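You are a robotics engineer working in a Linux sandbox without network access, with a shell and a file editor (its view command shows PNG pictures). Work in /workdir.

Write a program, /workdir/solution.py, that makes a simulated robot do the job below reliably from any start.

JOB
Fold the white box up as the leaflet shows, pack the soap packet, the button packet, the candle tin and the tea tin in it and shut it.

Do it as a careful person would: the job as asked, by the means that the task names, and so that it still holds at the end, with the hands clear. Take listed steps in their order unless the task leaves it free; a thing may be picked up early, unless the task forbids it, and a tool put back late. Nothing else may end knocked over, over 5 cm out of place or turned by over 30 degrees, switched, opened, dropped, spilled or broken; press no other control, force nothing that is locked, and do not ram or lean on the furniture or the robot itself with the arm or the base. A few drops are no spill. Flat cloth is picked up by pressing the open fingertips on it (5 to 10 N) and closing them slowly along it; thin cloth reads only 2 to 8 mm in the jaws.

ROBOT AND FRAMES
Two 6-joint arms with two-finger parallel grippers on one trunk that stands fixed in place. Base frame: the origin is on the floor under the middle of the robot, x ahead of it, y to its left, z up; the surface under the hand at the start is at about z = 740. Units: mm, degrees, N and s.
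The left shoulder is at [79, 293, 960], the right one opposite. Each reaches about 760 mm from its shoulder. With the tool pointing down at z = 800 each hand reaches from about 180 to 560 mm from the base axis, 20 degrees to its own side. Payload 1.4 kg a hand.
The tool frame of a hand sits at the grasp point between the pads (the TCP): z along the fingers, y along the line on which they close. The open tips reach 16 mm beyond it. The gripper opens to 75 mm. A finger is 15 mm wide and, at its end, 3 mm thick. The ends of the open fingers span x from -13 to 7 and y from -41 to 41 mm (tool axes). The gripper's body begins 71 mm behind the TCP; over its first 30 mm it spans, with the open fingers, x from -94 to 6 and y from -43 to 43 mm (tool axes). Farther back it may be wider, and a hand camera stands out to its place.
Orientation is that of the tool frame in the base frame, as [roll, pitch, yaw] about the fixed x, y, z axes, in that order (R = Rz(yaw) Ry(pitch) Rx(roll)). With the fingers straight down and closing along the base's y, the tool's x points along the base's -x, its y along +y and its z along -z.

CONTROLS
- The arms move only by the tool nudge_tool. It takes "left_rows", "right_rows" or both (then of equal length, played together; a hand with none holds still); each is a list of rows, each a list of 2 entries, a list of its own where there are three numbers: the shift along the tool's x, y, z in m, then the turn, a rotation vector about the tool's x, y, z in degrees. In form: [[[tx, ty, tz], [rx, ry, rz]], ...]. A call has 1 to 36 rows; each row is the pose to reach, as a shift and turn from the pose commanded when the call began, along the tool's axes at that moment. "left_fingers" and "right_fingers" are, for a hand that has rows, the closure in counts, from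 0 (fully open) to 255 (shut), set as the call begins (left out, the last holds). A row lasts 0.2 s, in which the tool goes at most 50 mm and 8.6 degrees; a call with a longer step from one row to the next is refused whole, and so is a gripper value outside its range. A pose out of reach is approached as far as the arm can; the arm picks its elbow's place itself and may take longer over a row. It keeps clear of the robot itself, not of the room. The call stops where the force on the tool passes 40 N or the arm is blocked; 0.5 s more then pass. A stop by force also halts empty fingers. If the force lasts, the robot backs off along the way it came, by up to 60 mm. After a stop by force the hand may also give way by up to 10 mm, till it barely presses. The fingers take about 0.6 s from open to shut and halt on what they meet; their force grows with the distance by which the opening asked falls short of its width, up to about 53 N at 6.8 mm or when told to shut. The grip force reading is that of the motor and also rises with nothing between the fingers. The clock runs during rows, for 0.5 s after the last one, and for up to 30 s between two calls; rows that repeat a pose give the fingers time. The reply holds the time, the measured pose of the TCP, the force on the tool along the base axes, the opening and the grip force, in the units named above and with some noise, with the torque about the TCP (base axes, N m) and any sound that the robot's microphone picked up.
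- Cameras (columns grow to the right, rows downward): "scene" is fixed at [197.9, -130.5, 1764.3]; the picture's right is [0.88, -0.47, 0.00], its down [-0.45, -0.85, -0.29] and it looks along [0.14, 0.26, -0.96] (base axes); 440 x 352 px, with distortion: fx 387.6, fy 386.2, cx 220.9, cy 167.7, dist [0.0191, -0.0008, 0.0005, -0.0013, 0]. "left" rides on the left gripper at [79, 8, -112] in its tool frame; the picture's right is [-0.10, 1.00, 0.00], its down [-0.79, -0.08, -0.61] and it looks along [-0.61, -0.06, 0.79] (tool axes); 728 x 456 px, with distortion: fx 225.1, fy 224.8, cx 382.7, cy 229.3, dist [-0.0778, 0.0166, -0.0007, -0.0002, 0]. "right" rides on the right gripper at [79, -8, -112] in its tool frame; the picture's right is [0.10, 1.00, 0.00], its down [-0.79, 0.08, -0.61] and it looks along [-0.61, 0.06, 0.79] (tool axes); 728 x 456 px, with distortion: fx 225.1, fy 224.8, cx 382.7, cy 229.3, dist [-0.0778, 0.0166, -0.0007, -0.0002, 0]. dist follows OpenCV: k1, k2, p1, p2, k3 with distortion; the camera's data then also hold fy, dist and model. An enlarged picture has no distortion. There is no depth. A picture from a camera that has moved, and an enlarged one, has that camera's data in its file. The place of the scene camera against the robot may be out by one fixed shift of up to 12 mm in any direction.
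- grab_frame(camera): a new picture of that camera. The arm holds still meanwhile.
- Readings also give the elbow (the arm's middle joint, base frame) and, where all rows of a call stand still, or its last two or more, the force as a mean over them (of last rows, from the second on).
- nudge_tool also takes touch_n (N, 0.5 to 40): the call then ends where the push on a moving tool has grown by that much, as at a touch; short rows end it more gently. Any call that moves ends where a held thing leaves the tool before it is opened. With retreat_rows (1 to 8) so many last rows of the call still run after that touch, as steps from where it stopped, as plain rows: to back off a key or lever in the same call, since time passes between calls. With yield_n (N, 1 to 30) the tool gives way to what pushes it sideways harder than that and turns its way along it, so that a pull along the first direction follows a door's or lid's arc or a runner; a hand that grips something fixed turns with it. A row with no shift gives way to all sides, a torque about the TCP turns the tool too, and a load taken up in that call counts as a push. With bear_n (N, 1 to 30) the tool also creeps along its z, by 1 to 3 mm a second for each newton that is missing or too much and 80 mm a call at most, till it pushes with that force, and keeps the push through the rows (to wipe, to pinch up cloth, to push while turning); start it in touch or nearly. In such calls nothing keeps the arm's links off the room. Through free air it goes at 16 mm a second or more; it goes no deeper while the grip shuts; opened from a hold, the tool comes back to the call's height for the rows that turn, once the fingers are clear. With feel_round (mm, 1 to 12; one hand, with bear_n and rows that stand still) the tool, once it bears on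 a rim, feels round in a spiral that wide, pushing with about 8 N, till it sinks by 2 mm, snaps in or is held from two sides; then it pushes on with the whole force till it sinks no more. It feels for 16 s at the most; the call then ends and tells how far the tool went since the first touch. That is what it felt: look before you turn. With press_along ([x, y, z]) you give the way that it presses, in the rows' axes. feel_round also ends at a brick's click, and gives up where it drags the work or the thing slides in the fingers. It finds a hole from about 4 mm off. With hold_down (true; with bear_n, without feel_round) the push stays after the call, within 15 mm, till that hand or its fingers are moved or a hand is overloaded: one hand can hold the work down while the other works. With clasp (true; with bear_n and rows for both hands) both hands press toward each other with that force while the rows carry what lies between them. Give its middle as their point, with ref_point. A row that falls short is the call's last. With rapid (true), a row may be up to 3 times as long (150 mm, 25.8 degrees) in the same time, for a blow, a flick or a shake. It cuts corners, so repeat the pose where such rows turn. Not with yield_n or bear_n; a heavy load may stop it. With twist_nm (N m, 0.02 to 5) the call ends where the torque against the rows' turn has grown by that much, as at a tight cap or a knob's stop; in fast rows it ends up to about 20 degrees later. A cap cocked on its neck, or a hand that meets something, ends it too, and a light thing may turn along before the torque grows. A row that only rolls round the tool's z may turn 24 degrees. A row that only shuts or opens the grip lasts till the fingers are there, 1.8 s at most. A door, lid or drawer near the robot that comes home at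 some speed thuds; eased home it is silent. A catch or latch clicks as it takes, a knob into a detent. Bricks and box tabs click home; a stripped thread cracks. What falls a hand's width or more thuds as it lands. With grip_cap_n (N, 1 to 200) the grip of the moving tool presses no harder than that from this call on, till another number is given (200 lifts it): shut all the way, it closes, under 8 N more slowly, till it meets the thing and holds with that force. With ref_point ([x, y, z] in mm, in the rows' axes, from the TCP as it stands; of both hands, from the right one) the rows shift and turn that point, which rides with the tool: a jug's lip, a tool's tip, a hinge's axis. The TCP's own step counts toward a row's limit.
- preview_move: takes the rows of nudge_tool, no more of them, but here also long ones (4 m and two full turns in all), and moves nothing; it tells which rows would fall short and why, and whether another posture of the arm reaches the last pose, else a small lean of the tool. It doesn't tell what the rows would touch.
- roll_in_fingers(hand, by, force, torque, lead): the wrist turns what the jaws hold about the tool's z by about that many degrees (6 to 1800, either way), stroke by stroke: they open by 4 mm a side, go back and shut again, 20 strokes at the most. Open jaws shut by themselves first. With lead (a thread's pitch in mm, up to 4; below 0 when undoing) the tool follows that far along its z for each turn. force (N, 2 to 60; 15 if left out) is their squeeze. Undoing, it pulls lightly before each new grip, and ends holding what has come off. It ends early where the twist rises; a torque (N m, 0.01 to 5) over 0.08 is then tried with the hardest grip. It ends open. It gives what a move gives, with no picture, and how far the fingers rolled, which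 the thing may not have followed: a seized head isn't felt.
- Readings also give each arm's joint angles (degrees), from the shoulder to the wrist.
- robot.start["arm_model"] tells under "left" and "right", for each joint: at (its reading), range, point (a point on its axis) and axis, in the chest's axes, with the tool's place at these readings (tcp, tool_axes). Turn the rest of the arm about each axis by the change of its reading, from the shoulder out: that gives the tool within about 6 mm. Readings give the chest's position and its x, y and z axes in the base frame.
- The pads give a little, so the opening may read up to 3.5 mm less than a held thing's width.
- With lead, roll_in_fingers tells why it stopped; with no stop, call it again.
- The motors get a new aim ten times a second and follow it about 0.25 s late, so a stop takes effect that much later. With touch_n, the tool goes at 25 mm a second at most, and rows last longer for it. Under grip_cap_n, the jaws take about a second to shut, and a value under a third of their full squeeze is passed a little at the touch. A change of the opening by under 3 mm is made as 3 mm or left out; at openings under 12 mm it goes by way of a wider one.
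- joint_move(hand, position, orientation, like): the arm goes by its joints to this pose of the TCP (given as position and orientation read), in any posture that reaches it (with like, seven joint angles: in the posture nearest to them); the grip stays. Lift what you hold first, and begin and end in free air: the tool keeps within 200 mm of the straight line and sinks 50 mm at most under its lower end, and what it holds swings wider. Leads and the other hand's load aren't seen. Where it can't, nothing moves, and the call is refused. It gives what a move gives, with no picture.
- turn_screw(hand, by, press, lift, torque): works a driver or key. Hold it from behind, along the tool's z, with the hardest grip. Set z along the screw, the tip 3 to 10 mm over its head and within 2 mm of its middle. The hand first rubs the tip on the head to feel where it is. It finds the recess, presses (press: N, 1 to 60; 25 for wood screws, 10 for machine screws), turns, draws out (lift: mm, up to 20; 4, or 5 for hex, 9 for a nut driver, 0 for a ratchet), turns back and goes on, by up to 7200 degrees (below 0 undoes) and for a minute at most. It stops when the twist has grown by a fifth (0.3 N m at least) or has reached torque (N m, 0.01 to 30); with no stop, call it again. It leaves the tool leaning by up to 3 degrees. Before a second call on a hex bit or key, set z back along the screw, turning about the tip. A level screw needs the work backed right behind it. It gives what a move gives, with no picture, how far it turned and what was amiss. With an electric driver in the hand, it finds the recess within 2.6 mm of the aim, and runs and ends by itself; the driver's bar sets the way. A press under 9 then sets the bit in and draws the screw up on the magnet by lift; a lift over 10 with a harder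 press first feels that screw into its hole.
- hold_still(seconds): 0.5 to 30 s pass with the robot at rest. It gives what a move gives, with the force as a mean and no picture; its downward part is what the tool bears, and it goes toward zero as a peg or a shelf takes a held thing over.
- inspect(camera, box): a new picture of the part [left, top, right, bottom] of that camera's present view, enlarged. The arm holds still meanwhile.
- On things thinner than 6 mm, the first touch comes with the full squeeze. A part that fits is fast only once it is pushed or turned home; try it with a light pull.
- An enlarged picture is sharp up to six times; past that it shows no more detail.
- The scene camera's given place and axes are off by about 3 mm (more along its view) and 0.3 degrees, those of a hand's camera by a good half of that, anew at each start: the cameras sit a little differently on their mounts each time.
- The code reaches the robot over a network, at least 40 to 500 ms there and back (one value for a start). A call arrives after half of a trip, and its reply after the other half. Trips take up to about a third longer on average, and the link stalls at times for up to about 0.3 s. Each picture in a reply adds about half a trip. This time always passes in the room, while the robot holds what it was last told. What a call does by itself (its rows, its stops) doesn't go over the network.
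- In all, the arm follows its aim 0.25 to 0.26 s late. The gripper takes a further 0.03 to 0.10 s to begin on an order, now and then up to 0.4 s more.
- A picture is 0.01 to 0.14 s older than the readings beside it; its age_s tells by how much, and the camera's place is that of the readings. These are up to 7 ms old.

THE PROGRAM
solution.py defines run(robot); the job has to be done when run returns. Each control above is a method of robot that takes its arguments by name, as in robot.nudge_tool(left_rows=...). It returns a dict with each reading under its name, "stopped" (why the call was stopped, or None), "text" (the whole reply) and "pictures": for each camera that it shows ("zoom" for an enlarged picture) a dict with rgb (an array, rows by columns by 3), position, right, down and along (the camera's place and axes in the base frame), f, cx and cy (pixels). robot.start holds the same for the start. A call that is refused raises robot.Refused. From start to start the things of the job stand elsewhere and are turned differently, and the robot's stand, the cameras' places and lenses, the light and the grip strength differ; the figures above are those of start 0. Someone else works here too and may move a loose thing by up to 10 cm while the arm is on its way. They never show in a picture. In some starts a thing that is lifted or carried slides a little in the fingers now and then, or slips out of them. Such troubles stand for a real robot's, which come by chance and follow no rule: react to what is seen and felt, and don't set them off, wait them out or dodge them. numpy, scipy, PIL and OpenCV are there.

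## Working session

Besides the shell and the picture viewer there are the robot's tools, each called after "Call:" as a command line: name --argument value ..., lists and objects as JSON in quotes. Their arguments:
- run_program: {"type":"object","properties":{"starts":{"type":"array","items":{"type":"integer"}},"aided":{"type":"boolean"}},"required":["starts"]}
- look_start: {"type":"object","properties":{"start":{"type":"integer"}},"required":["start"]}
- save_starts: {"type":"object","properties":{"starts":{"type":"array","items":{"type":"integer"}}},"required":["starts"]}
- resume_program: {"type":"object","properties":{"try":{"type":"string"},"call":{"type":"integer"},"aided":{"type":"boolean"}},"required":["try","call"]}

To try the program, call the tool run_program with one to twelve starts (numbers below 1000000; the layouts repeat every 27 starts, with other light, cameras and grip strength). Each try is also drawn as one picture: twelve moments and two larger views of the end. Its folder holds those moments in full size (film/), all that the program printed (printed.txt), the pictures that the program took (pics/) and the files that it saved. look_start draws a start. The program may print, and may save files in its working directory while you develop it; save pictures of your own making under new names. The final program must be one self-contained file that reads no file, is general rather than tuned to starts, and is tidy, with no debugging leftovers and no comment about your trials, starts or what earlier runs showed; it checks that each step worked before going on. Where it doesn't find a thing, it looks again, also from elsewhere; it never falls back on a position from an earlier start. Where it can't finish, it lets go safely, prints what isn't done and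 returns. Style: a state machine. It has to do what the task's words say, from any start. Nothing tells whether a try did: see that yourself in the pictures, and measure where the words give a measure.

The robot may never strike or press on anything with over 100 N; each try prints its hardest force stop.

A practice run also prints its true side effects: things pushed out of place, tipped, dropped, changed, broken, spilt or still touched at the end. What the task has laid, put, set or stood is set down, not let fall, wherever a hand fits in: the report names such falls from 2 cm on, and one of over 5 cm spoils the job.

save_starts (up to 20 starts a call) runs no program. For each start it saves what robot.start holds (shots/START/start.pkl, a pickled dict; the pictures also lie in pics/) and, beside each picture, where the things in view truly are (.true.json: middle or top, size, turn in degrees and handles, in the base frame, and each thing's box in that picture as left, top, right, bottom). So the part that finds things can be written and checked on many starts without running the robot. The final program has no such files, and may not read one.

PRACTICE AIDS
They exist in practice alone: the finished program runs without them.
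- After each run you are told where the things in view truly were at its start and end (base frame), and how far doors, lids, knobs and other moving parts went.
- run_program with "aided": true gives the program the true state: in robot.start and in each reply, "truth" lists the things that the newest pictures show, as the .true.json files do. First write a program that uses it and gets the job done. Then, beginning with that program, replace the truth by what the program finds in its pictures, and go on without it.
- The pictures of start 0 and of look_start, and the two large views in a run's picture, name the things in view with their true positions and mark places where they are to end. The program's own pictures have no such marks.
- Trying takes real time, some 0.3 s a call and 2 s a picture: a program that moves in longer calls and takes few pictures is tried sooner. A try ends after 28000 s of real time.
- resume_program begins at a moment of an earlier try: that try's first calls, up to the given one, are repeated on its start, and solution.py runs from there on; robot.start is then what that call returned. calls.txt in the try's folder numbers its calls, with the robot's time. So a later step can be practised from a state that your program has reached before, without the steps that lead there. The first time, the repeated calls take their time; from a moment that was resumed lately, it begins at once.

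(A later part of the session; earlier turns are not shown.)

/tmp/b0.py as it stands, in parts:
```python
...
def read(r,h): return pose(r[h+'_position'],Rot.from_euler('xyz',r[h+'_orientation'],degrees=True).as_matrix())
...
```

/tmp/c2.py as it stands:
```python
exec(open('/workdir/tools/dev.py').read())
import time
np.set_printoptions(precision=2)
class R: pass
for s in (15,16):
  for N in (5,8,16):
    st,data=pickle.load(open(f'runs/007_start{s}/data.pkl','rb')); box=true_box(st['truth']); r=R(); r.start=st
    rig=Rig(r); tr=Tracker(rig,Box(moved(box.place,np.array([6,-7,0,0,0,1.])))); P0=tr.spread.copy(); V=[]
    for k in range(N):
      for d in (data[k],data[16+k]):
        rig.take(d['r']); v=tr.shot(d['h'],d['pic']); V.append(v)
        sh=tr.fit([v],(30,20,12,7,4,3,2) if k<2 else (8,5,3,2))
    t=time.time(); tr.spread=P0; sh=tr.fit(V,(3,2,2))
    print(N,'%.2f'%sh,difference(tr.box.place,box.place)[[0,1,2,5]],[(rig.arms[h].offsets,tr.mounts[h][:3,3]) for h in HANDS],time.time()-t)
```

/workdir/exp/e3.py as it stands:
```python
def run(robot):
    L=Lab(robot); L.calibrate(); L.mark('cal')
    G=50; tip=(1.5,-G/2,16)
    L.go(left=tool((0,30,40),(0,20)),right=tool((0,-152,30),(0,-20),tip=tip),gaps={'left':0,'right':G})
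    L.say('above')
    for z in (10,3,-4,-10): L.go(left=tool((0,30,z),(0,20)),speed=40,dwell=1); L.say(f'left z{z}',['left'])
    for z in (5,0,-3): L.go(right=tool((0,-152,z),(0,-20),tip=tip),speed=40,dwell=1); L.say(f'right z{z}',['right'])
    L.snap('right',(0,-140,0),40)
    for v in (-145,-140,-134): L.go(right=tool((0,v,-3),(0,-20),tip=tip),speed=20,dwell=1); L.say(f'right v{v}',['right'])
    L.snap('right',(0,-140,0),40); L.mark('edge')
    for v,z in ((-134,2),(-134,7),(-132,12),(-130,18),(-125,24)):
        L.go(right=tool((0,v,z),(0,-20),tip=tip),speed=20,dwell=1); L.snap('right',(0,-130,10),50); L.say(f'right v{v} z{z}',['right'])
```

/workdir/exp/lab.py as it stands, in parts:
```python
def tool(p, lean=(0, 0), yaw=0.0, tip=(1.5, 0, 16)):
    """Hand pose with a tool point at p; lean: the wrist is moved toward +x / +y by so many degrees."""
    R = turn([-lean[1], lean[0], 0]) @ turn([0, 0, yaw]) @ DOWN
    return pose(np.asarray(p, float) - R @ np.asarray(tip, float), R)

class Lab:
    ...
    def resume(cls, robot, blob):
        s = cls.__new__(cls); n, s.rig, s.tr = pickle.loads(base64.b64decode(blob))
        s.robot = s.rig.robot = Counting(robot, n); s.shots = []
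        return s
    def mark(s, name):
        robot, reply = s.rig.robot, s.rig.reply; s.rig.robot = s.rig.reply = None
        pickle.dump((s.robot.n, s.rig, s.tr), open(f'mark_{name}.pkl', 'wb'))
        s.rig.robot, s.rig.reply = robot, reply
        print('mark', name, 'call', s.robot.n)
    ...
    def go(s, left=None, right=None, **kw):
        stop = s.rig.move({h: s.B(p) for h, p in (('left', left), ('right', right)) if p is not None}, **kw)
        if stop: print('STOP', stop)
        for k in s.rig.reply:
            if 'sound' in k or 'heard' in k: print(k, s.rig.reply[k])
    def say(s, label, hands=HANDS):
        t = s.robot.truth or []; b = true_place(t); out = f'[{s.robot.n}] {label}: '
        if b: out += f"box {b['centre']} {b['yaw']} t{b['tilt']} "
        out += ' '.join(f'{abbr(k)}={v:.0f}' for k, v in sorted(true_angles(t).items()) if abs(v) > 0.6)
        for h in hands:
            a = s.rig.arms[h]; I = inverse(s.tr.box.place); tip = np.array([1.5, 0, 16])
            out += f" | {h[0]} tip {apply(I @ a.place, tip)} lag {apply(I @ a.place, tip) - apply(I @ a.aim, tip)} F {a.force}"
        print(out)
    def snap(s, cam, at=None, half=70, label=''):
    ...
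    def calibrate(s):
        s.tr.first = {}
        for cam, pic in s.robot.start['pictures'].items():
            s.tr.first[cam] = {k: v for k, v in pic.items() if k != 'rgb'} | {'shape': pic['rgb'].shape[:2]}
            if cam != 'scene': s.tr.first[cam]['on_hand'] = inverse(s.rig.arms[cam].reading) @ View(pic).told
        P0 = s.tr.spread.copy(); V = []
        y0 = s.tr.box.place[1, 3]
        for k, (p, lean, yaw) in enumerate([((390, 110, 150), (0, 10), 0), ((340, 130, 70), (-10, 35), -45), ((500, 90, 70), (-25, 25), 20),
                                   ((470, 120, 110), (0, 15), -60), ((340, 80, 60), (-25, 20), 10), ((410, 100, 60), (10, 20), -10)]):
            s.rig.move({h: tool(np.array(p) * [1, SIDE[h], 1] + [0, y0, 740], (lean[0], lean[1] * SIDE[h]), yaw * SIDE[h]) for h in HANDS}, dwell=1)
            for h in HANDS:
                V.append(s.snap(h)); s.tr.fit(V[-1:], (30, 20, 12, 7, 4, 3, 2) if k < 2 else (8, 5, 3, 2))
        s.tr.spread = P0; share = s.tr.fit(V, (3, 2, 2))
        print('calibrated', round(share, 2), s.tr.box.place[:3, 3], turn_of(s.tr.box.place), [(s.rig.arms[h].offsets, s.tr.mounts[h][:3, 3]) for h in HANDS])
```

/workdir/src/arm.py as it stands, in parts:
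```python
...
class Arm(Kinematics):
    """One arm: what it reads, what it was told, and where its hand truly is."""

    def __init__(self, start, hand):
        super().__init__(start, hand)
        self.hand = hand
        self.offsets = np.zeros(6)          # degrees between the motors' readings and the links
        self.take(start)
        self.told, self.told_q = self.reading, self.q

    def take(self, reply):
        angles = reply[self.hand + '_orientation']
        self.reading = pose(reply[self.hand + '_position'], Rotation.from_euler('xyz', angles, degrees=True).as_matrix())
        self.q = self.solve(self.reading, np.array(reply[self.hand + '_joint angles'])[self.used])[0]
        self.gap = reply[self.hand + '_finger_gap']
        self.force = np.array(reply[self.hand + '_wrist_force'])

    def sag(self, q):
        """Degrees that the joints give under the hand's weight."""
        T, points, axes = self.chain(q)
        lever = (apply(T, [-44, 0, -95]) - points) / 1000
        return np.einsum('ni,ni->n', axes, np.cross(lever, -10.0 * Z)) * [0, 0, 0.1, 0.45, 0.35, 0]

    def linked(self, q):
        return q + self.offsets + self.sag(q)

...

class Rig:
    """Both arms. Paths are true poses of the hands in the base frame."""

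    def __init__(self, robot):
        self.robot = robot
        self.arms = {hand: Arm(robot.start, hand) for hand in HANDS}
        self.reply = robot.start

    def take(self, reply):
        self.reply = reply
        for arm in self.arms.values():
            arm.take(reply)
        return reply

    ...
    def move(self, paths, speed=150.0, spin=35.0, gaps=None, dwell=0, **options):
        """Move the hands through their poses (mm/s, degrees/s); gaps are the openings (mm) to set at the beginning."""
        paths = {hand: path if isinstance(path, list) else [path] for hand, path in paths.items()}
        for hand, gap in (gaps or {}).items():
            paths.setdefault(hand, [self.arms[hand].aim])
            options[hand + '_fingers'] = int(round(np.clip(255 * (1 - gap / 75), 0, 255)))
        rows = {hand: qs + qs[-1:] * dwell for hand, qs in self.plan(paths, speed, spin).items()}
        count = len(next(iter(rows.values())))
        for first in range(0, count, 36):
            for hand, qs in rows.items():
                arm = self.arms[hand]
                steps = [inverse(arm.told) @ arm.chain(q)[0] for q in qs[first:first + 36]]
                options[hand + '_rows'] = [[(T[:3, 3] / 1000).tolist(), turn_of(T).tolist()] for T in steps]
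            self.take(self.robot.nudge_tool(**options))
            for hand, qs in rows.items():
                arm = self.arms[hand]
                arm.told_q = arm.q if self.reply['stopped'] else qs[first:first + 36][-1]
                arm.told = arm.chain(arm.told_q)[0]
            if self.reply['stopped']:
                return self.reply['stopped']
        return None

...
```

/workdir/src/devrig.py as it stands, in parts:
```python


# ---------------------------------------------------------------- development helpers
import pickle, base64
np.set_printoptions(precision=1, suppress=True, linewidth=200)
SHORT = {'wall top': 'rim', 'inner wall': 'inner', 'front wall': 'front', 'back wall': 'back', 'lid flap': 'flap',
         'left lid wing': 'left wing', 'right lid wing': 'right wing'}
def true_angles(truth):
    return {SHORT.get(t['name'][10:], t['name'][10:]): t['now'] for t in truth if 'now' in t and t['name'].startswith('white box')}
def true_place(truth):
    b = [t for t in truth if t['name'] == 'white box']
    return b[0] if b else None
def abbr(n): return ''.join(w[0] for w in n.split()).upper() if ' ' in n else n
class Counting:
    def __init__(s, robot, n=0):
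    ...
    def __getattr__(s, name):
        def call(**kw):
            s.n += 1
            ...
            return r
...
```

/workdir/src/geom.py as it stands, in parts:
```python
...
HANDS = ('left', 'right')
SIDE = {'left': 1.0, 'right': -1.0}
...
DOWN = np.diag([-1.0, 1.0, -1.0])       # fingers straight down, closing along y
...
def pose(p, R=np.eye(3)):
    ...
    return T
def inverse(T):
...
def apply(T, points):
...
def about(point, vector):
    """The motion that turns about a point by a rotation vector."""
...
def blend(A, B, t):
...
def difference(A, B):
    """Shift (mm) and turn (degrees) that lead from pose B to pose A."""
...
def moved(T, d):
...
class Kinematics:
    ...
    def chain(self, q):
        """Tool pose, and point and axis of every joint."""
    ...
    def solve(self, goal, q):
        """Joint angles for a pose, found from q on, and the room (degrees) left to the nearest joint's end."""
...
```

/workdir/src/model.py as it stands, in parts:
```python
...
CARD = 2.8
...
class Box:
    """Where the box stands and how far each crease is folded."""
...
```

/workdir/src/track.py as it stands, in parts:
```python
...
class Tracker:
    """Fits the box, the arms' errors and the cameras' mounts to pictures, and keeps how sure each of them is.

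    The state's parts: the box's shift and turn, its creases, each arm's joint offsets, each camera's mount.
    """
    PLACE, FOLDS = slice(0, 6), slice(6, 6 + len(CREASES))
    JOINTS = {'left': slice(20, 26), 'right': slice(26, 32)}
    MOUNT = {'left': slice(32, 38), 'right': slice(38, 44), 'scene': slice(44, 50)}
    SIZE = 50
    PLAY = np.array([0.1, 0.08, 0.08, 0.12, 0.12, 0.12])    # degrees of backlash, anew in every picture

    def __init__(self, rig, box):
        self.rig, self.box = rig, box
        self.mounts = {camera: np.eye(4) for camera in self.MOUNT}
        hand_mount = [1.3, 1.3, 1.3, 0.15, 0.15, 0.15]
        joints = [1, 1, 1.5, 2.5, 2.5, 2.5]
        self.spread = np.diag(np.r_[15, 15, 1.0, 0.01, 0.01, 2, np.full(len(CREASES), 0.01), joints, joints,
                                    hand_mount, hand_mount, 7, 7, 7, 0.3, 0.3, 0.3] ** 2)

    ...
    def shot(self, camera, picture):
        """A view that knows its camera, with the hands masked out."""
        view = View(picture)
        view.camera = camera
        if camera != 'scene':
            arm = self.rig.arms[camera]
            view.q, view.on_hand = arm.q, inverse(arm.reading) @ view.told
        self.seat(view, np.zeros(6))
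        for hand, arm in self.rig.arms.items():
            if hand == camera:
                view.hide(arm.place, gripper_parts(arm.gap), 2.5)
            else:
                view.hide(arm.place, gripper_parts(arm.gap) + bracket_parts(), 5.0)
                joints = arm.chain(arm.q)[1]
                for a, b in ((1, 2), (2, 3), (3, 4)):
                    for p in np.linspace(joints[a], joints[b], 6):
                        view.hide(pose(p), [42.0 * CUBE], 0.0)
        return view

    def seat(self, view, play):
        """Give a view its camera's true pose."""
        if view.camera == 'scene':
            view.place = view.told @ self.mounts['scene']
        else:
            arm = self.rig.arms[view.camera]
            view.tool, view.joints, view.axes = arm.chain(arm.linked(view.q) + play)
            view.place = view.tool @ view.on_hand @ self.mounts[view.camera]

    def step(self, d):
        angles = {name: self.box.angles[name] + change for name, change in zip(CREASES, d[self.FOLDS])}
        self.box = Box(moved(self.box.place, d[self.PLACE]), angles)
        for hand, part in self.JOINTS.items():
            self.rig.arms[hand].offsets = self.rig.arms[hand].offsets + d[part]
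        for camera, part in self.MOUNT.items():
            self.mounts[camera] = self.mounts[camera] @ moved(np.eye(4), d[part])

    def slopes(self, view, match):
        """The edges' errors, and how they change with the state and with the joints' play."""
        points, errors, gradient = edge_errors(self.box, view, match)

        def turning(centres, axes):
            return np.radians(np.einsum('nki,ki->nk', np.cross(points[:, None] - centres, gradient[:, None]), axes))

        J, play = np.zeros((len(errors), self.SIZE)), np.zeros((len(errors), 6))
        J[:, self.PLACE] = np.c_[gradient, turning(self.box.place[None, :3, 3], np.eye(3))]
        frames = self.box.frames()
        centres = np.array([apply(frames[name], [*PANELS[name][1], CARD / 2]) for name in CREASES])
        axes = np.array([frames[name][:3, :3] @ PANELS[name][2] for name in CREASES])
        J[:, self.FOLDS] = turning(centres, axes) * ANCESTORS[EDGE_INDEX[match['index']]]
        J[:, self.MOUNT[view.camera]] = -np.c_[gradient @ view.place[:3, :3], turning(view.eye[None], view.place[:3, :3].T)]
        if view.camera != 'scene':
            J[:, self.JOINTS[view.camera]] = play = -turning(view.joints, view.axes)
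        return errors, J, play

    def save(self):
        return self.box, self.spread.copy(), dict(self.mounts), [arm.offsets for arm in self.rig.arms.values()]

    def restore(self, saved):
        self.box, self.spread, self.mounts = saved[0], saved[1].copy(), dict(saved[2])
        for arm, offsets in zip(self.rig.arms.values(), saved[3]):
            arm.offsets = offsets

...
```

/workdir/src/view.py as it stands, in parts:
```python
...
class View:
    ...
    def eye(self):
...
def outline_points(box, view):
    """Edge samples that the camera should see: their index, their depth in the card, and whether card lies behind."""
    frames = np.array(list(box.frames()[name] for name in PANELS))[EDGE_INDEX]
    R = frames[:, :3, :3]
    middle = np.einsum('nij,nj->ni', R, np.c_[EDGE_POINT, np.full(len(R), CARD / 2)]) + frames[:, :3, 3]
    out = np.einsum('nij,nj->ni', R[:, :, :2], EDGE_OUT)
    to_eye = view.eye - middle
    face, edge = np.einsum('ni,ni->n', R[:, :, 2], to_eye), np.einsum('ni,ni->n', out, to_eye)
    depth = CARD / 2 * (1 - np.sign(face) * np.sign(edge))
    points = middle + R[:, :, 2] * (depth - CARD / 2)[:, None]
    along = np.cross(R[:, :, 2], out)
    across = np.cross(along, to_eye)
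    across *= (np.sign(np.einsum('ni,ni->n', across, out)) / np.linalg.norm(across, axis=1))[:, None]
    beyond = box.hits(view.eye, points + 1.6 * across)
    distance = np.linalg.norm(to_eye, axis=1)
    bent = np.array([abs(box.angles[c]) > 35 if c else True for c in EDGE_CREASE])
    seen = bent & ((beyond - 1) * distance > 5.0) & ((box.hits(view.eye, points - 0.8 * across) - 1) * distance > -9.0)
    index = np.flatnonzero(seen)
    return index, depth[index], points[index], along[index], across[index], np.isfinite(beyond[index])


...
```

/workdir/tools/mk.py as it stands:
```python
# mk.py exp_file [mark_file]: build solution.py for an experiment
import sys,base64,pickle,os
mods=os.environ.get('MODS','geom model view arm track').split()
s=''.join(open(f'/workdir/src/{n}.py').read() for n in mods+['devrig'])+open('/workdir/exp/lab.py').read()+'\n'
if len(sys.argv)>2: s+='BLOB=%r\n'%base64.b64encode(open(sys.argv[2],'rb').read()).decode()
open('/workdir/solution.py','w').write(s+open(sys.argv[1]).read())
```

```bash
cd /workdir; cat > /tmp/f.py <<'E'
exec(open('/workdir/tools/dev.py').read())
from scipy.optimize import least_squares
np.set_printoptions(precision=2)
res=pickle.load(open('/tmp/res.pkl','rb'))
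for s in (15,16):
    st,data=pickle.load(open(f'runs/007_start{s}/data.pkl','rb'))
    for h in HANDS:
        K=Arm(st,h); D=[d for d in res[s] if d[0]==h]; C=[d['cmd'] for d in data if d['h']==h]
        Q=[K.solve(d[2],np.array(d[1][h+'_joint angles'])[K.used])[0] for d in D]
        prev=[pose([300,330*SIDE[h],980],DOWN)]+C[:-1]
        S=[np.clip((K.solve(c,q)[0]-K.solve(blend(p,c,0.7),q)[0])/0.7,-1,1) for p,c,q in zip(prev,C,Q)]
        G=[K.sag(q) for q in Q]
        for mode in ('b','base','b base'):
            m=mode.split()
            def f(x,raw=False):
                out=[]
                for d,q,g,sg in zip(D,Q,G,S):
                    dq=x[:6]+g*(1+x[15])+(x[16:22]*sg if 'b' in m else 0)
                    Tc=K.chain(q+dq)[0]@inverse(d[2])@d[6]@moved(np.eye(4),x[6:12])
                    if 'base' in m: Tc=pose(x[22:25])@about(K.points[0],[x[25],x[26],0])@Tc
                    Tc=about(np.array([400,0,740]),[0,0,x[14]])@Tc; Tc[:2,3]+=x[12:14]
                    if raw: out.append(difference(Tc@inverse(d[6])@d[2],d[7]@inverse(d[6])@d[2]))
                    else:
                        C=np.linalg.inv(d[4])*0.1+np.diag([.3,.3,.3,.05,.05,.05])**2
                        out.append(np.linalg.cholesky(np.linalg.inv(C)).T@difference(Tc,d[7]))
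                if raw: return np.array(out)
                return np.r_[np.concatenate(out),x[6:9]/1.5,x[9:12]/0.2,x[12:15]/0.3,x[15:22]/0.5,x[22:25]/5,x[25:]/0.5]
            r=least_squares(f,np.zeros(27)); x=r.x
            print(s,h,mode,'cost %.0f'%r.cost,'off',x[:6],'mount',x[6:9],'sag',x[15].round(2),'bl',x[16:22],'base',x[22:],'rms',np.sqrt((f(x,True)**2).mean(0))[:3])
E
python3 /tmp/f.py
```

```text
15 left b cost 533 off [ 0.56 -1.02  1.99 -3.97 -0.14  0.01] mount [-1.76  0.75 -2.07] sag -0.59 bl [-0.08 -0.01 -0.05 -0.06 -0.09 -0.  ] base [0. 0. 0. 0. 0.] rms [1.18 1.   1.11]
15 left base cost 144 off [-0.37  0.63 -0.09 -3.44 -0.88  0.04] mount [-0.3   0.23  0.04] sag 0.19 bl [ 0.  0.  0. -0. -0. -0.] base [-13.47   1.43   2.89   0.44  -0.76] rms [0.38 0.72 0.31]
15 left b base cost 78 off [-0.35  0.99 -0.39 -3.27 -0.89  0.07] mount [-0.41  0.38 -0.58] sag 0.09 bl [-0.12 -0.    0.01 -0.05 -0.1  -0.07] base [-13.73   1.66   2.13   0.34  -0.95] rms [0.28 0.44 0.27]
15 right b cost 182 off [ 0.31  0.85 -0.97  1.12  2.45  2.7 ] mount [-0.03 -1.45 -2.11] sag 0.08 bl [-0.14 -0.04  0.01 -0.05  0.01 -0.  ] base [0. 0. 0. 0. 0.] rms [0.7  0.53 0.57]
15 right base cost 151 off [ 0.67  0.69 -0.36  0.96  1.96  2.75] mount [-0.74 -2.44 -1.95] sag 0.71 bl [-0.  0.  0. -0. -0.  0.] base [ 5.84  0.69 -0.69 -0.15 -0.74] rms [0.38 0.45 0.37]
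15 right b base cost 99 off [ 0.7   0.85 -0.55  1.11  2.    2.76] mount [-0.62 -1.64 -2.52] sag 0.43 bl [-0.11 -0.04 -0.02 -0.07 -0.05 -0.01] base [ 5.27  0.06 -1.77 -0.08 -0.72] rms [0.48 0.31 0.32]
16 left b cost 209 off [-1.05  0.93 -0.68  1.72 -0.17  1.07] mount [0.88 0.65 0.55] sag -0.07 bl [-0.11 -0.08 -0.04 -0.07 -0.01 -0.04] base [0. 0. 0. 0. 0.] rms [0.6  0.55 0.65]
16 left base cost 135 off [-0.5   0.73 -0.29  1.9  -0.93  1.18] mount [1.03 0.14 0.31] sag 0.24 bl [ 0.  0. -0. -0.  0.  0.] base [ 6.75  1.68 -2.57  0.46 -0.83] rms [0.5  0.86 0.38]
16 left b base cost 49 off [-0.5   1.08 -0.63  2.05 -1.    1.16] mount [1.06 0.25 0.13] sag 0.09 bl [-0.13 -0.01  0.   -0.05 -0.06 -0.05] base [ 6.07  2.17 -2.66  0.45 -0.97] rms [0.3  0.3  0.32]
16 right b cost 113 off [ 0.7   0.37 -0.25  0.25  2.3   2.5 ] mount [ 0.12 -2.22 -0.82] sag -0.28 bl [-0.1  -0.03 -0.   -0.03 -0.04 -0.  ] base [0. 0. 0. 0. 0.] rms [0.52 0.48 0.32]
16 right base cost 149 off [ 0.73  0.39 -0.09  0.29  2.15  2.5 ] mount [-0.08 -2.48 -0.67] sag -0.21 bl [ 0. -0. -0.  0. -0. -0.] base [ 1.76  0.81 -0.57  0.03 -0.27] rms [0.33 0.77 0.34]
16 right b base cost 91 off [ 0.77  0.61 -0.21  0.38  2.12  2.53] mount [ 0.04 -2.09 -1.26] sag -0.27 bl [-0.1  -0.03 -0.02 -0.04 -0.09  0.01] base [ 1.91  0.47 -1.49  0.09 -0.44] rms [0.44 0.47 0.35]
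```

```bash
cd /workdir; python3 - <<'E'
s=open('src/arm.py').read()
s=s.replace("""        self.take(start)
""","""        self.base = np.eye(4)               # how the arm's base stands against its model
        self.slack = np.zeros(6)            # where each link lies in its backlash
        self.take(start)
""",1)
s=s.replace("""    def __init__(self, start, hand):
        super()""","""    BACKLASH = np.array([0.11, 0.0, 0.0, 0.05, 0.05, 0.03])

    def __init__(self, start, hand):
        super()""",1)
a=s.index("    def linked(self, q):"); b=s.index("class Rig:")
s=s[:a]+'''    def true_chain(self, q):
        """Like chain, for the motors' angles q, with all that is known of the arm's errors."""
        T, points, axes = self.chain(q + self.offsets + self.sag(q))
        return self.base @ T, apply(self.base, points), axes @ self.base[:3, :3].T

    @property
    def place(self):
        """Where the hand truly is."""
        return self.true_chain(self.q + self.slack)[0]

    @property
    def aim(self):
        """Where the hand would truly be if it had followed its command."""
        return self.true_chain(self.told_q)[0]

    def motors_for(self, goal, near):
        """The motors' angles that truly put the hand at goal, and the room left to the joints' ends."""
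        links, room = self.solve(inverse(self.base) @ goal, near + self.offsets)
        q = links - self.offsets - self.sag(links)
        return q, min((q - self.low).min(), (self.high - q).min()) if room > -90 else room

    def played(self, rows):
        """The arm has been told these motor angles."""
        for q in rows:
            self.slack = np.clip(self.slack - 0.3 * (q - self.told_q), -self.BACKLASH, self.BACKLASH)
            self.told_q = q
        self.told = self.chain(self.told_q)[0]


'''+s[b:]
s=s.replace("""                arm.told_q = arm.q if self.reply['stopped'] else qs[first:first + 36][-1]
                arm.told = arm.chain(arm.told_q)[0]
""","""                arm.played([arm.q] if self.reply['stopped'] else qs[first:first + 36])
""")
open('src/arm.py','w').write(s)
s=open('src/track.py').read()
s=s.replace("""    SIZE = 50
    PLAY = np.array([0.1, 0.08, 0.08, 0.12, 0.12, 0.12]) ""","""    BASE = {'left': slice(50, 56), 'right': slice(56, 62)}
    SIZE = 62
    PLAY = np.array([0.05, 0.05, 0.05, 0.1, 0.1, 0.1]) """)
s=s.replace("each arm's joint offsets, each camera's mount","each arm's joint offsets, each camera's mount, each arm's base")
s=s.replace("""joints, joints,
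                                    hand_mount, hand_mount, 7, 7, 7, 0.3, 0.3, 0.3] ** 2)""","""joints, joints,
                                    hand_mount, hand_mount, 7, 7, 7, 0.3, 0.3, 0.3, base, base] ** 2)""")
s=s.replace("        joints = [1, 1, 1.5, 2.5, 2.5, 2.5]\n","        joints, base = [1, 1, 1.5, 2.5, 2.5, 2.5], [8, 4, 3, 0.6, 0.8, 0.01]\n")
s=s.replace("view.q, view.on_hand = arm.q,","view.q, view.on_hand = arm.q + arm.slack,")
s=s.replace("arm.chain(arm.linked(view.q) + play)","arm.true_chain(view.q + play)")
s=s.replace("joints = arm.chain(arm.q)[1]","joints = arm.true_chain(arm.q)[1]")
s=s.replace("""        for hand, part in self.JOINTS.items():
            self.rig.arms[hand].offsets = self.rig.arms[hand].offsets + d[part]
""","""        for hand, arm in self.rig.arms.items():
            arm.offsets = arm.offsets + d[self.JOINTS[hand]]
            shift, spin = d[self.BASE[hand]].reshape(2, 3)
            arm.base = pose(shift) @ about(arm.points[0], spin) @ arm.base
""")
s=s.replace("""play = -turning(view.joints, view.axes)
""","""play = -turning(view.joints, view.axes)
            J[:, self.BASE[view.camera]] = -np.c_[gradient, turning(view.joints[:1], np.eye(3))]
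""")
s=s.replace("[arm.offsets for arm in self.rig.arms.values()]","[(arm.offsets, arm.base) for arm in self.rig.arms.values()]")
s=s.replace("""        for arm, offsets in zip(self.rig.arms.values(), saved[3]):
            arm.offsets = offsets""","""        for arm, errors in zip(self.rig.arms.values(), saved[3]):
            arm.offsets, arm.base = errors""")
open('src/track.py','w').write(s)
s=open('src/devrig.py').read()
s+='''
import io
class _P(pickle.Pickler):
    def persistent_id(self, o):
        return o.__name__ if isinstance(o, type) and globals().get(o.__name__) is o and o.__module__ in ('<run_path>', '__main__', 'builtins') and o.__name__[0].isupper() else None
class _U(pickle.Unpickler):
    def persistent_load(self, name): return globals()[name]
def dump(o, fn):
    with open(fn, 'wb') as f: _P(f, 2).dump(o)
def load(data): return _U(io.BytesIO(data)).load()
'''
open('src/devrig.py','w').write(s)
s=open('exp/lab.py').read()
s=s.replace("pickle.loads(base64.b64decode(blob))","load(base64.b64decode(blob))").replace("pickle.dump((s.robot.n, s.rig, s.tr), open(f'mark_{name}.pkl', 'wb'))","dump((s.robot.n, s.rig, s.tr), f'mark_{name}.pkl')")
s=s.replace("(s.rig.arms[h].offsets, s.tr.mounts[h][:3, 3])","(s.rig.arms[h].offsets, s.rig.arms[h].base[:3, 3], s.tr.mounts[h][:3, 3])")
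open('exp/lab.py','w').write(s)
E
sed -i "s/'geom model view arm track'/'geom model view arm track devrig'/" tools/dev.py
cat > /tmp/t.py <<'E'
exec(open('/workdir/tools/dev.py').read())
class R: pass
r=R(); r.start=pickle.load(open('shots/16/start.pkl','rb')); rig=Rig(r); tr=Tracker(rig,Box(np.eye(4))); rig.robot=rig.reply=None
dump((rig,tr),'/tmp/x.pkl'); print(load(open('/tmp/x.pkl','rb').read()))
E
python3 /tmp/t.py; python3 /tmp/c2.py | cut -c1-60;  python3 tools/mk.py exp/e3.py
```

```text
(<__main__.Rig object at 0x7f8c97325090>, <__main__.Tracker object at 0x7f8c973256d0>)
5 0.96 [ 3.21 -6.5   0.32 -0.84] [(array([ 0.77,  0.04, -0.4
8 0.96 [ 3.47 -5.91 -0.06 -1.  ] [(array([ 0.48,  0.28,  0.0
16 0.96 [ 3.75 -5.76 -0.13 -0.99] [(array([ 0.42,  0.56, -0.
5 0.95 [-4.14 -3.49  0.69 -0.1 ] [(array([ 0.12,  0.4 , -0.6
8 0.96 [-3.65 -2.61  0.43 -0.08] [(array([-0.17,  0.61, -0.2
16 0.95 [-3.75 -2.32  0.25 -0.05] [(array([-0.22,  0.59, -0.
```

Call:
run_program --starts '[20]' --aided true

```text
start 20: the program ran to its end; ended at 51 s after 41 calls; force stops 0; side effects: flat box is still touched; picture: runs/010_start20/film.png
truly, at the start (base frame, mm): white box middle [367.0, -48.0, 741.0], turned -92.0 degrees; soap packet middle [405.0, 237.0, 749.0], turned 151.0 degrees; white box inside top [369.0, -48.0, 743.0], turned -92.0 degrees; button packet middle [279.0, -283.0, 749.0], turned 14.0 degrees; candle tin middle [323.0, 162.0, 750.0], turned -76.0 degrees; tea tin middle [466.0, -270.0, 750.0], turned -94.0 degrees; white box left front ear middle [277.0, 75.0, 741.0], turned to -0.0 degrees (shut 90.0, open 0.0); white box right side middle [363.0, -168.0, 741.0], turned to 0.0 degrees (shut 90.0, open 0.0); white box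 left side middle [372.0, 72.0, 741.0], turned to 0.0 degrees (shut 90.0, open 0.0); white box right front ear middle [268.0, -165.0, 741.0], turned to -0.0 degrees (shut 90.0, open 0.0); white box right back ear middle [455.0, -171.0, 741.0], turned to 0.0 degrees (shut 90.0, open 0.0); white box front wall middle [275.0, -45.0, 741.0], turned to -0.0 degrees (shut 90.0, open 0.0); white box left back ear middle [464.0, 68.0, 741.0], turned to 0.0 degrees (shut 90.0, open 0.0); white box wall top middle [248.0, -44.0, 741.0], turned to -0.0 degrees (shut 90.0, open 0.0); white box inner wall middle [221.0, -43.0, 741.0], turned to -0.0 degrees (shut 90.0, open 0.0); white box back wall middle [460.0, -52.0, 741.0], turned to -0.0 degrees (shut 90.0, open 0.0)
truly, at the end (base frame, mm): white box middle [367.0, -48.0, 741.0], turned -92.0 degrees; soap packet middle [405.0, 237.0, 749.0], turned 151.0 degrees; white box inside top [369.0, -48.0, 743.0], turned -92.0 degrees; button packet middle [279.0, -283.0, 749.0], turned 14.0 degrees; candle tin middle [323.0, 162.0, 750.0], turned -76.0 degrees; tea tin middle [466.0, -270.0, 750.0], turned -94.0 degrees; white box right side middle [363.0, -168.0, 742.0], turned to 0.5 degrees (shut 90.0, open 0.0); white box left side middle [372.0, 72.0, 741.0], turned to 0.0 degrees (shut 90.0, open 0.0); white box back wall middle [460.0, -52.0, 741.0], turned to 0.0 degrees (shut 90.0, open 0.0); white box right back ear middle [455.0, -172.0, 742.0], turned to 0.0 degrees (shut 90.0, open 0.0); white box front wall middle [275.0, -45.0, 741.0], turned to -0.0 degrees (shut 90.0, open 0.0); white box right front ear middle [268.0, -165.0, 742.0], turned to 0.0 degrees (shut 90.0, open 0.0); white box left back ear middle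 [464.0, 68.0, 741.0], turned to 0.0 degrees (shut 90.0, open 0.0); white box wall top middle [248.0, -44.0, 741.0], turned to -0.0 degrees (shut 90.0, open 0.0); white box left front ear middle [277.0, 75.0, 742.0], turned to -0.0 degrees (shut 90.0, open 0.0); white box inner wall middle [222.0, -43.0, 741.0], turned to 0.0 degrees (shut 90.0, open 0.0)
truly, parts that move: white box left front ear turns from 90 (shut) to 0 (open) degrees: -0 at the start, -0 to -0 on the way, -0 at the end; white box right side turns from 90 (shut) to 0 (open) degrees: 0 at the start, 0 to 0.5 on the way, 0.5 at the end; white box left side turns from 90 (shut) to 0 (open) degrees: 0 at the start, 0 to 0 on the way, 0 at the end; white box right front ear turns from 90 (shut) to 0 (open) degrees: -0 at the start, -0 to -0 on the way, 0 at the end; white box right back ear turns from 90 (shut) to 0 (open) degrees: 0 at the start, 0 to 0 on the way, 0 at the end; white box front wall turns from 90 (shut) to 0 (open) degrees: -0 at the start, -0 to -0 on the way, -0 at the end; white box left back ear turns from 90 (shut) to 0 (open) degrees: 0 at the start, 0 to 0 on the way, 0 at the end; white box wall top turns from 90 (shut) to 0 (open) degrees: -0 at the start, -0 to -0 on the way, -0 at the end
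calibrated 0.96 [367.4 -48.3 740.1] [-0.   0.  -2.5] [(array([ 0.6,  0.4, -0. , -3.2,  0. , -2. ]), array([ 0.6,  7.3, -0.9]), array([-0.6, -0.9, -4.7])), (array([-0.2,  0.6,  0.2,  1.7,  0.2,  2.1]), array([19.6, -7.6, -4.1]), array([ 2.8,  0.3, -4.5]))]
mark cal call 18
[19] above: box [367.0, -48.0, 741.0] -92.0 t0  | l tip [ 1.7 30.7 39.4] lag [ 1.6  0.8 -0.6] F [-0.9  0.9  0.9] | r tip [  -0.9 -126.4   38.2] lag [-0.7  2.1 -0.4] F [ 2.6  0.1 -1.8]
[20] left z10: box [367.0, -48.0, 741.0] -92.0 t0  | l tip [ 2.  29.8 14.2] lag [ 1.9 -0.1  4.2] F [ 0.  -0.1  1.3]
[21] left z3: box [367.0, -48.0, 741.0] -92.0 t0  | l tip [ 1.2 30.4  6. ] lag [1.1 0.4 3. ] F [-0.4  0.5  0.3]
[22] left z-4: box [367.0, -48.0, 741.0] -92.0 t0  | l tip [ 1.8 30.1  2.5] lag [1.7 0.2 6.5] F [-0.8  0.6  1.6]
[23] left z-10: box [367.0, -48.0, 741.0] -92.0 t0  | l tip [ 1.4 29.7  2.2] lag [ 1.3 -0.3 12.2] F [-2.2  2.2  4.4]
[24] right z5: box [367.0, -48.0, 741.0] -92.0 t0  | r tip [   0.5 -127.7   16. ] lag [0.7 0.9 2.4] F [ 0.7 -1.2  0.3]
[25] right z0: box [367.0, -48.0, 741.0] -92.0 t0  | r tip [   0.2 -127.7   11.5] lag [0.4 0.8 3. ] F [0.4 0.2 0.9]
[26] right z-3: box [367.0, -48.0, 741.0] -92.0 t0  | r tip [   0.2 -127.4    8.2] lag [0.4 1.1 2.7] F [0.1 0.5 0.6]
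[28] right v-145: box [367.0, -48.0, 741.0] -92.0 t0  | r tip [  -0.5 -122.8    7.6] lag [-0.2 -1.2  2. ] F [-1.2 -0.2  0.7]
[29] right v-140: box [367.0, -48.0, 741.0] -92.0 t0  | r tip [  -0.2 -121.8    7. ] lag [ 0.  -5.2  1.4] F [-1.3 -2.1  2.4]
[30] right v-134: box [367.0, -48.0, 741.0] -92.0 t0  | r tip [  -0.3 -121.1    6.2] lag [ -0.1 -10.5   0.7] F [-1.7 -3.5  3.2]
mark edge call 31
[33] right v-134 z2: box [367.0, -48.0, 741.0] -92.0 t0  | r tip [   0.2 -121.     7.4] lag [  0.4 -10.4  -3.1] F [-0.3 -3.  -0.7]
[35] right v-134 z7: box [367.0, -48.0, 741.0] -92.0 t0  | r tip [  -2.3 -117.4   11. ] lag [-2.1 -6.8 -4.5] F [ 0.  -0.8 -0.7]
[37] right v-132 z12: box [367.0, -48.0, 741.0] -92.0 t0  | r tip [  -0.4 -112.8   16.7] lag [-0.2 -4.3 -3.9] F [-0.1 -0.6 -1.5]
[39] right v-130 z18: box [367.0, -48.0, 741.0] -92.0 t0  | r tip [   0.1 -110.5   22.5] lag [ 0.3 -4.  -4. ] F [ 0.7 -0.6 -0.7]
[41] right v-125 z24: box [367.0, -48.0, 741.0] -92.0 t0  | r tip [  -0.6 -105.    28.9] lag [-0.4 -3.4 -3.7] F [ 0.7  0.4 -0.7]
```

```bash
cd /workdir; python3 tools/mont.py 2 1.0 $(ls runs/010_start20/pics/*zoom.png | head -4)
```

```text
(no output)
```

View /workdir/pics/m.png

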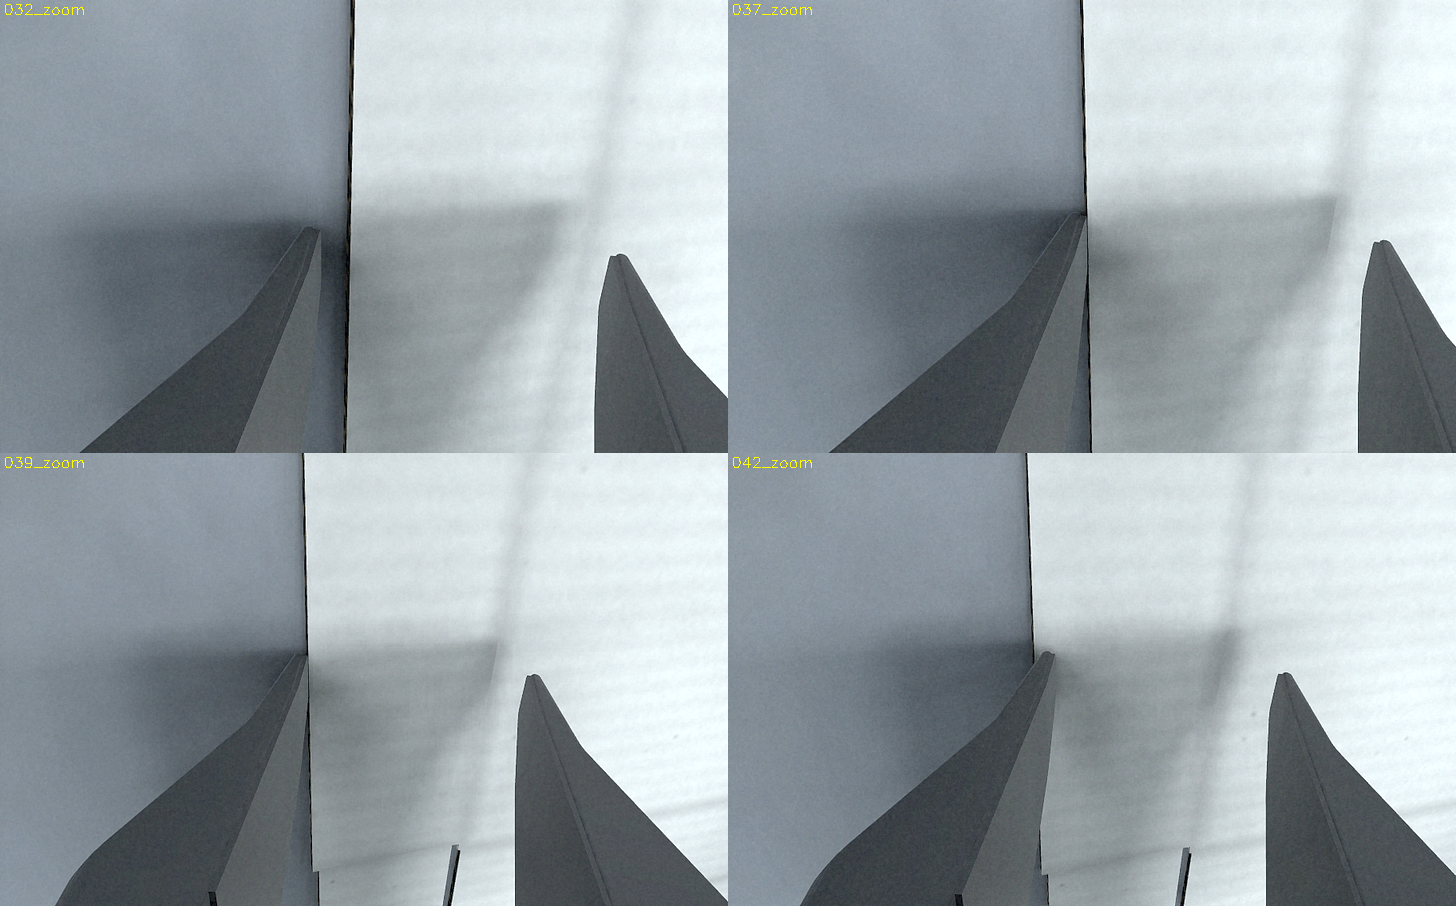

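```bash
cd /workdir
python3 - <<'E'
s=open('src/view.py').read()
s=s.replace("""    face, edge = np.einsum('ni,ni->n', R[:, :, 2], to_eye), np.einsum('ni,ni->n', out, to_eye)
    depth = CARD / 2 * (1 - np.sign(face) * np.sign(edge))
""","""    depth = CARD / 2 * (1 + np.sign(np.einsum('ni,ni->n', R[:, :, 2], to_eye)))
""")
open('src/view.py','w').write(s)
E
python3 /tmp/c2.py | tr -d ' ' | sed 's/array//g' | cut -c1-200
cat > exp/e4.py <<'E'
def run(robot):
    L=Lab.resume(robot,BLOB)
    L.go(left=tool((0,10,-22),(0,20)),speed=40)
    for G,tilt,push,up,speed,yaw in [(50,20,25,18,80,0),(50,5,12,15,80,0),(50,5,25,18,80,0),(30,50,25,18,80,0),(0,5,25,18,80,0),(50,35,40,20,150,0)]:
        tip=(1.5,-G/2,16) if G else (1.5,3,16)
        P=lambda v,z: tool((0,v,z),(0,-tilt),yaw,tip=tip)
        a=L.rig.arms['right']; L.rig.move({'right':pose([0,-25,15])@a.aim},gaps={'right':G})
        L.go(right=[P(-155,20),P(-152,-6)],speed=80,dwell=1)
        L.go(right=P(-144+push,-6),speed=40,dwell=1); L.say(f'G{G} tilt{tilt} push{push} in',['right'])
        L.go(right=P(-144+push,up),speed=speed,dwell=1); L.say('    up',['right'])
        if true_angles(L.robot.truth).get('right side',0)>8: L.snap('right',(0,-130,10),50); L.mark('up'); break
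E
python3 tools/mk.py exp/e4.py runs/010_start20/mark_edge.pkl
```

```text
50.99[2.96-6.540.1-0.76][(([0.79,0.11,-0.46,-3.12,-0.44,0.56]),([-0.32,1.5,-1.81])),(([0.02,-0.01,0.57,0.68,2.15,2.82]),([-0.92,-1.88,-2.59]))]0.3743612766265869
80.99[3.12-5.99-0.4-1.01][(([0.54,0.04,0.29,-3.56,-0.77,0.21]),([-0.74,0.33,0.35])),(([-0.09,0.02,0.49,0.49,2.06,2.95]),([-0.68,-2.21,-2.35]))]0.5962021350860596
160.99[3.68-5.81-0.35-0.97][(([0.44,0.26,0.15,-3.52,-0.81,0.12]),([-0.61,0.37,0.17])),(([-0.14,0.27,0.21,0.71,2.03,2.84]),([-0.58,-2.3,-2.15]))]1.171628713607788
50.99[-4.4-3.470.46-0.2][(([0.24,0.59,-0.78,2.14,-0.79,1.47]),([1.24,1.4,-0.9])),(([0.83,-0.77,0.32,0.42,1.8,2.88]),([-0.46,-3.15,0.19]))]0.3808000087738037
80.99[-3.96-2.660.12-0.16][(([-0.07,0.33,-0.07,1.81,-0.97,1.29]),([0.95,0.16,1.04])),(([0.75,-0.12,0.07,0.32,2.02,2.72]),([-0.17,-3.19,0.52]))]0.6226468086242676
160.99[-3.73-2.240.07-0.09][(([-0.19,0.44,-0.16,1.88,-1.,1.25]),([1.05,0.1,0.47])),(([0.77,0.28,-0.08,0.22,2.2,2.63]),([0.06,-2.97,-0.04]))]1.2947113513946533
```

Call:
resume_program --try "010_start20" --call 31 --aided true

```text
start 20: the program ran to its end; ended at 85 s after 25 calls; force stops 0; side effects: flat box is still touched; flat box right side is still touched; picture: runs/011_start20/film.png
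truly, at the start (base frame, mm): white box middle [367.0, -48.0, 741.0], turned -92.0 degrees; soap packet middle [405.0, 237.0, 749.0], turned 151.0 degrees; white box inside top [369.0, -48.0, 743.0], turned -92.0 degrees; button packet middle [279.0, -283.0, 749.0], turned 14.0 degrees; candle tin middle [323.0, 162.0, 750.0], turned -76.0 degrees; tea tin middle [466.0, -270.0, 750.0], turned -94.0 degrees; white box left front ear middle [277.0, 75.0, 741.0], turned to -0.0 degrees (shut 90.0, open 0.0); white box right side middle [363.0, -168.0, 741.0], turned to 0.0 degrees (shut 90.0, open 0.0); white box left side middle [372.0, 72.0, 741.0], turned to 0.0 degrees (shut 90.0, open 0.0); white box right front ear middle [268.0, -165.0, 741.0], turned to -0.0 degrees (shut 90.0, open 0.0); white box right back ear middle [455.0, -171.0, 741.0], turned to 0.0 degrees (shut 90.0, open 0.0); white box front wall middle [275.0, -45.0, 741.0], turned to -0.0 degrees (shut 90.0, open 0.0); white box left back ear middle [464.0, 68.0, 741.0], turned to 0.0 degrees (shut 90.0, open 0.0); white box wall top middle [248.0, -44.0, 741.0], turned to -0.0 degrees (shut 90.0, open 0.0); white box inner wall middle [221.0, -43.0, 741.0], turned to -0.0 degrees (shut 90.0, open 0.0); white box back wall middle [460.0, -52.0, 741.0], turned to -0.0 degrees (shut 90.0, open 0.0)
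truly, at the end (base frame, mm): white box middle [369.0, -38.0, 741.0], turned -93.0 degrees; soap packet middle [405.0, 237.0, 749.0], turned 151.0 degrees; white box inside top [371.0, -38.0, 743.0], turned -93.0 degrees; button packet middle [279.0, -283.0, 749.0], turned 14.0 degrees; candle tin middle [323.0, 162.0, 750.0], turned -76.0 degrees; tea tin middle [466.0, -270.0, 750.0], turned -94.0 degrees; white box right side middle [362.0, -158.0, 744.0], turned to 5.9 degrees (shut 90.0, open 0.0); white box back wall middle [462.0, -44.0, 742.0], turned to 0.0 degrees (shut 90.0, open 0.0); white box right back ear middle [454.0, -163.0, 744.0], turned to 0.0 degrees (shut 90.0, open 0.0); white box front wall middle [277.0, -32.0, 742.0], turned to 0.0 degrees (shut 90.0, open 0.0); white box right front ear middle [267.0, -152.0, 744.0], turned to 0.0 degrees (shut 90.0, open 0.0); white box left side middle [377.0, 82.0, 742.0], turned to 0.0 degrees (shut 90.0, open 0.0); white box wall top middle [250.0, -31.0, 742.0], turned to 0.0 degrees (shut 90.0, open 0.0); white box left back ear middle [469.0, 76.0, 742.0], turned to 0.0 degrees (shut 90.0, open 0.0); white box left front ear middle [282.0, 88.0, 742.0], turned to 0.0 degrees (shut 90.0, open 0.0); white box inner wall middle [224.0, -29.0, 742.0], turned to 0.0 degrees (shut 90.0, open 0.0)
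truly, parts that move: white box left front ear turns from 90 (shut) to 0 (open) degrees: -0 at the start, -0 to -0 on the way, 0 at the end; white box right side turns from 90 (shut) to 0 (open) degrees: 0 at the start, 0 to 5.9 on the way, 5.9 at the end; white box left side turns from 90 (shut) to 0 (open) degrees: 0 at the start, 0 to 0 on the way, 0 at the end; white box right front ear turns from 90 (shut) to 0 (open) degrees: -0 at the start, -0 to -0 on the way, 0 at the end; white box right back ear turns from 90 (shut) to 0 (open) degrees: 0 at the start, 0 to 0 on the way, 0 at the end; white box front wall turns from 90 (shut) to 0 (open) degrees: -0 at the start, -0 to -0 on the way, 0 at the end; white box left back ear turns from 90 (shut) to 0 (open) degrees: 0 at the start, 0 to 0 on the way, 0 at the end; white box wall top turns from 90 (shut) to 0 (open) degrees: -0 at the start, -0 to -0 on the way, 0 at the end
[35] G50 tilt20 push25 in: box [369.0, -54.0, 741.0] -92.0 t0  | r tip [   2.8 -124.4    4.4] lag [  3.  -28.8   1.8] F [-0.1 -7.1  6. ]
[36]     up: box [368.0, -54.0, 741.0] -92.0 t0  | r tip [  -4.  -100.7   21.8] lag [-3.8 -5.1 -4.7] F [ 0.2 -0.1 -1.2]
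[39] G50 tilt5 push12 in: box [369.0, -55.0, 741.0] -92.0 t0 RS=1 | r tip [   2.2 -125.2   -0.2] lag [  2.4 -18.    3.6] F [-0.9 -4.4  2.6]
[40]     up: box [369.0, -55.0, 741.0] -92.0 t0 RS=1 | r tip [  -0.7 -112.1   14.1] lag [-0.5 -4.9 -3. ] F [-2.6 -1.1  0.8]
[43] G50 tilt5 push25 in: box [369.0, -55.0, 741.0] -92.0 t0 RS=5 | r tip [   1.9 -124.7    0.7] lag [  2.1 -30.5   4.5] F [ 0.4 -7.3  3.7]
[44]     up: box [368.0, -54.0, 741.0] -93.0 t0  | r tip [  -8.2 -103.    15.2] lag [-8.  -8.8 -5. ] F [-0.6 -0.5 -0.4]
[47] G30 tilt50 push25 in: box [369.0, -38.0, 741.0] -93.0 t0  | r tip [   8.8 -123.6   10.3] lag [  9.  -14.3   4.8] F [-0.5 -6.6  5. ]
[48]     up: box [370.0, -37.0, 741.0] -93.0 t0  | r tip [   1.4 -115.    24.8] lag [ 1.6 -5.6 -4.7] F [-0.4 -1.2 -1. ]
[51] G0 tilt5 push25 in: box [370.0, -38.0, 741.0] -93.0 t0  | r tip [   1.1 -136.1   -2.6] lag [  1.3 -14.1   3.7] F [-1.8 -4.5  6. ]
[52]     up: box [369.0, -38.0, 741.0] -93.0 t0 RS=1 | r tip [  -0.6 -126.4   14.8] lag [-0.5 -4.3 -3. ] F [-0.4 -0.5 -0.2]
[55] G50 tilt35 push40 in: box [370.0, -38.0, 741.0] -93.0 t0  | r tip [   6.9 -111.    11.3] lag [  7.1 -27.4   2.9] F [  0.  -11.4   9.5]
[56]     up: box [369.0, -38.0, 741.0] -93.0 t0 RS=6 | r tip [   6.8 -110.3   16.4] lag [  7.  -26.8 -17.9] F [ 1.4 -6.  -1.8]
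```

```bash
cd /workdir; cat > exp/e4.py <<'E'
def run(robot):
    L=Lab.resume(robot,BLOB)
    L.go(left=tool((0,30,-30),(0,20)),speed=40)
    for G,tilt,push in [(50,15,20),(50,35,30)]:
        tip=(1.5,-G/2,16)
        P=lambda v,z: tool((0,v,z),(0,-tilt),0,tip=tip)
        a=L.rig.arms['right']; L.rig.move({'right':pose([0,-25,15])@a.aim},gaps={'right':G})
        L.go(right=[P(-155,20),P(-152,-6)],speed=80,dwell=1)
        L.go(right=P(-144+push,-6),speed=40,dwell=1); L.say(f'G{G} tilt{tilt} push{push} in',['right'])
        for up in (0,4,8,12,16,20,25):
            L.go(right=P(-144+push,up),speed=10,dwell=1); L.say(f'    up{up}',['right'])
            if up in(8,16): L.snap('right',(0,-140,5),25)
        if true_angles(L.robot.truth).get('right side',0)>8: L.snap('right',(0,-130,10),50); L.mark('up'); break
E
python3 tools/mk.py exp/e4.py runs/010_start20/mark_edge.pkl
```

```text
(no output)
```

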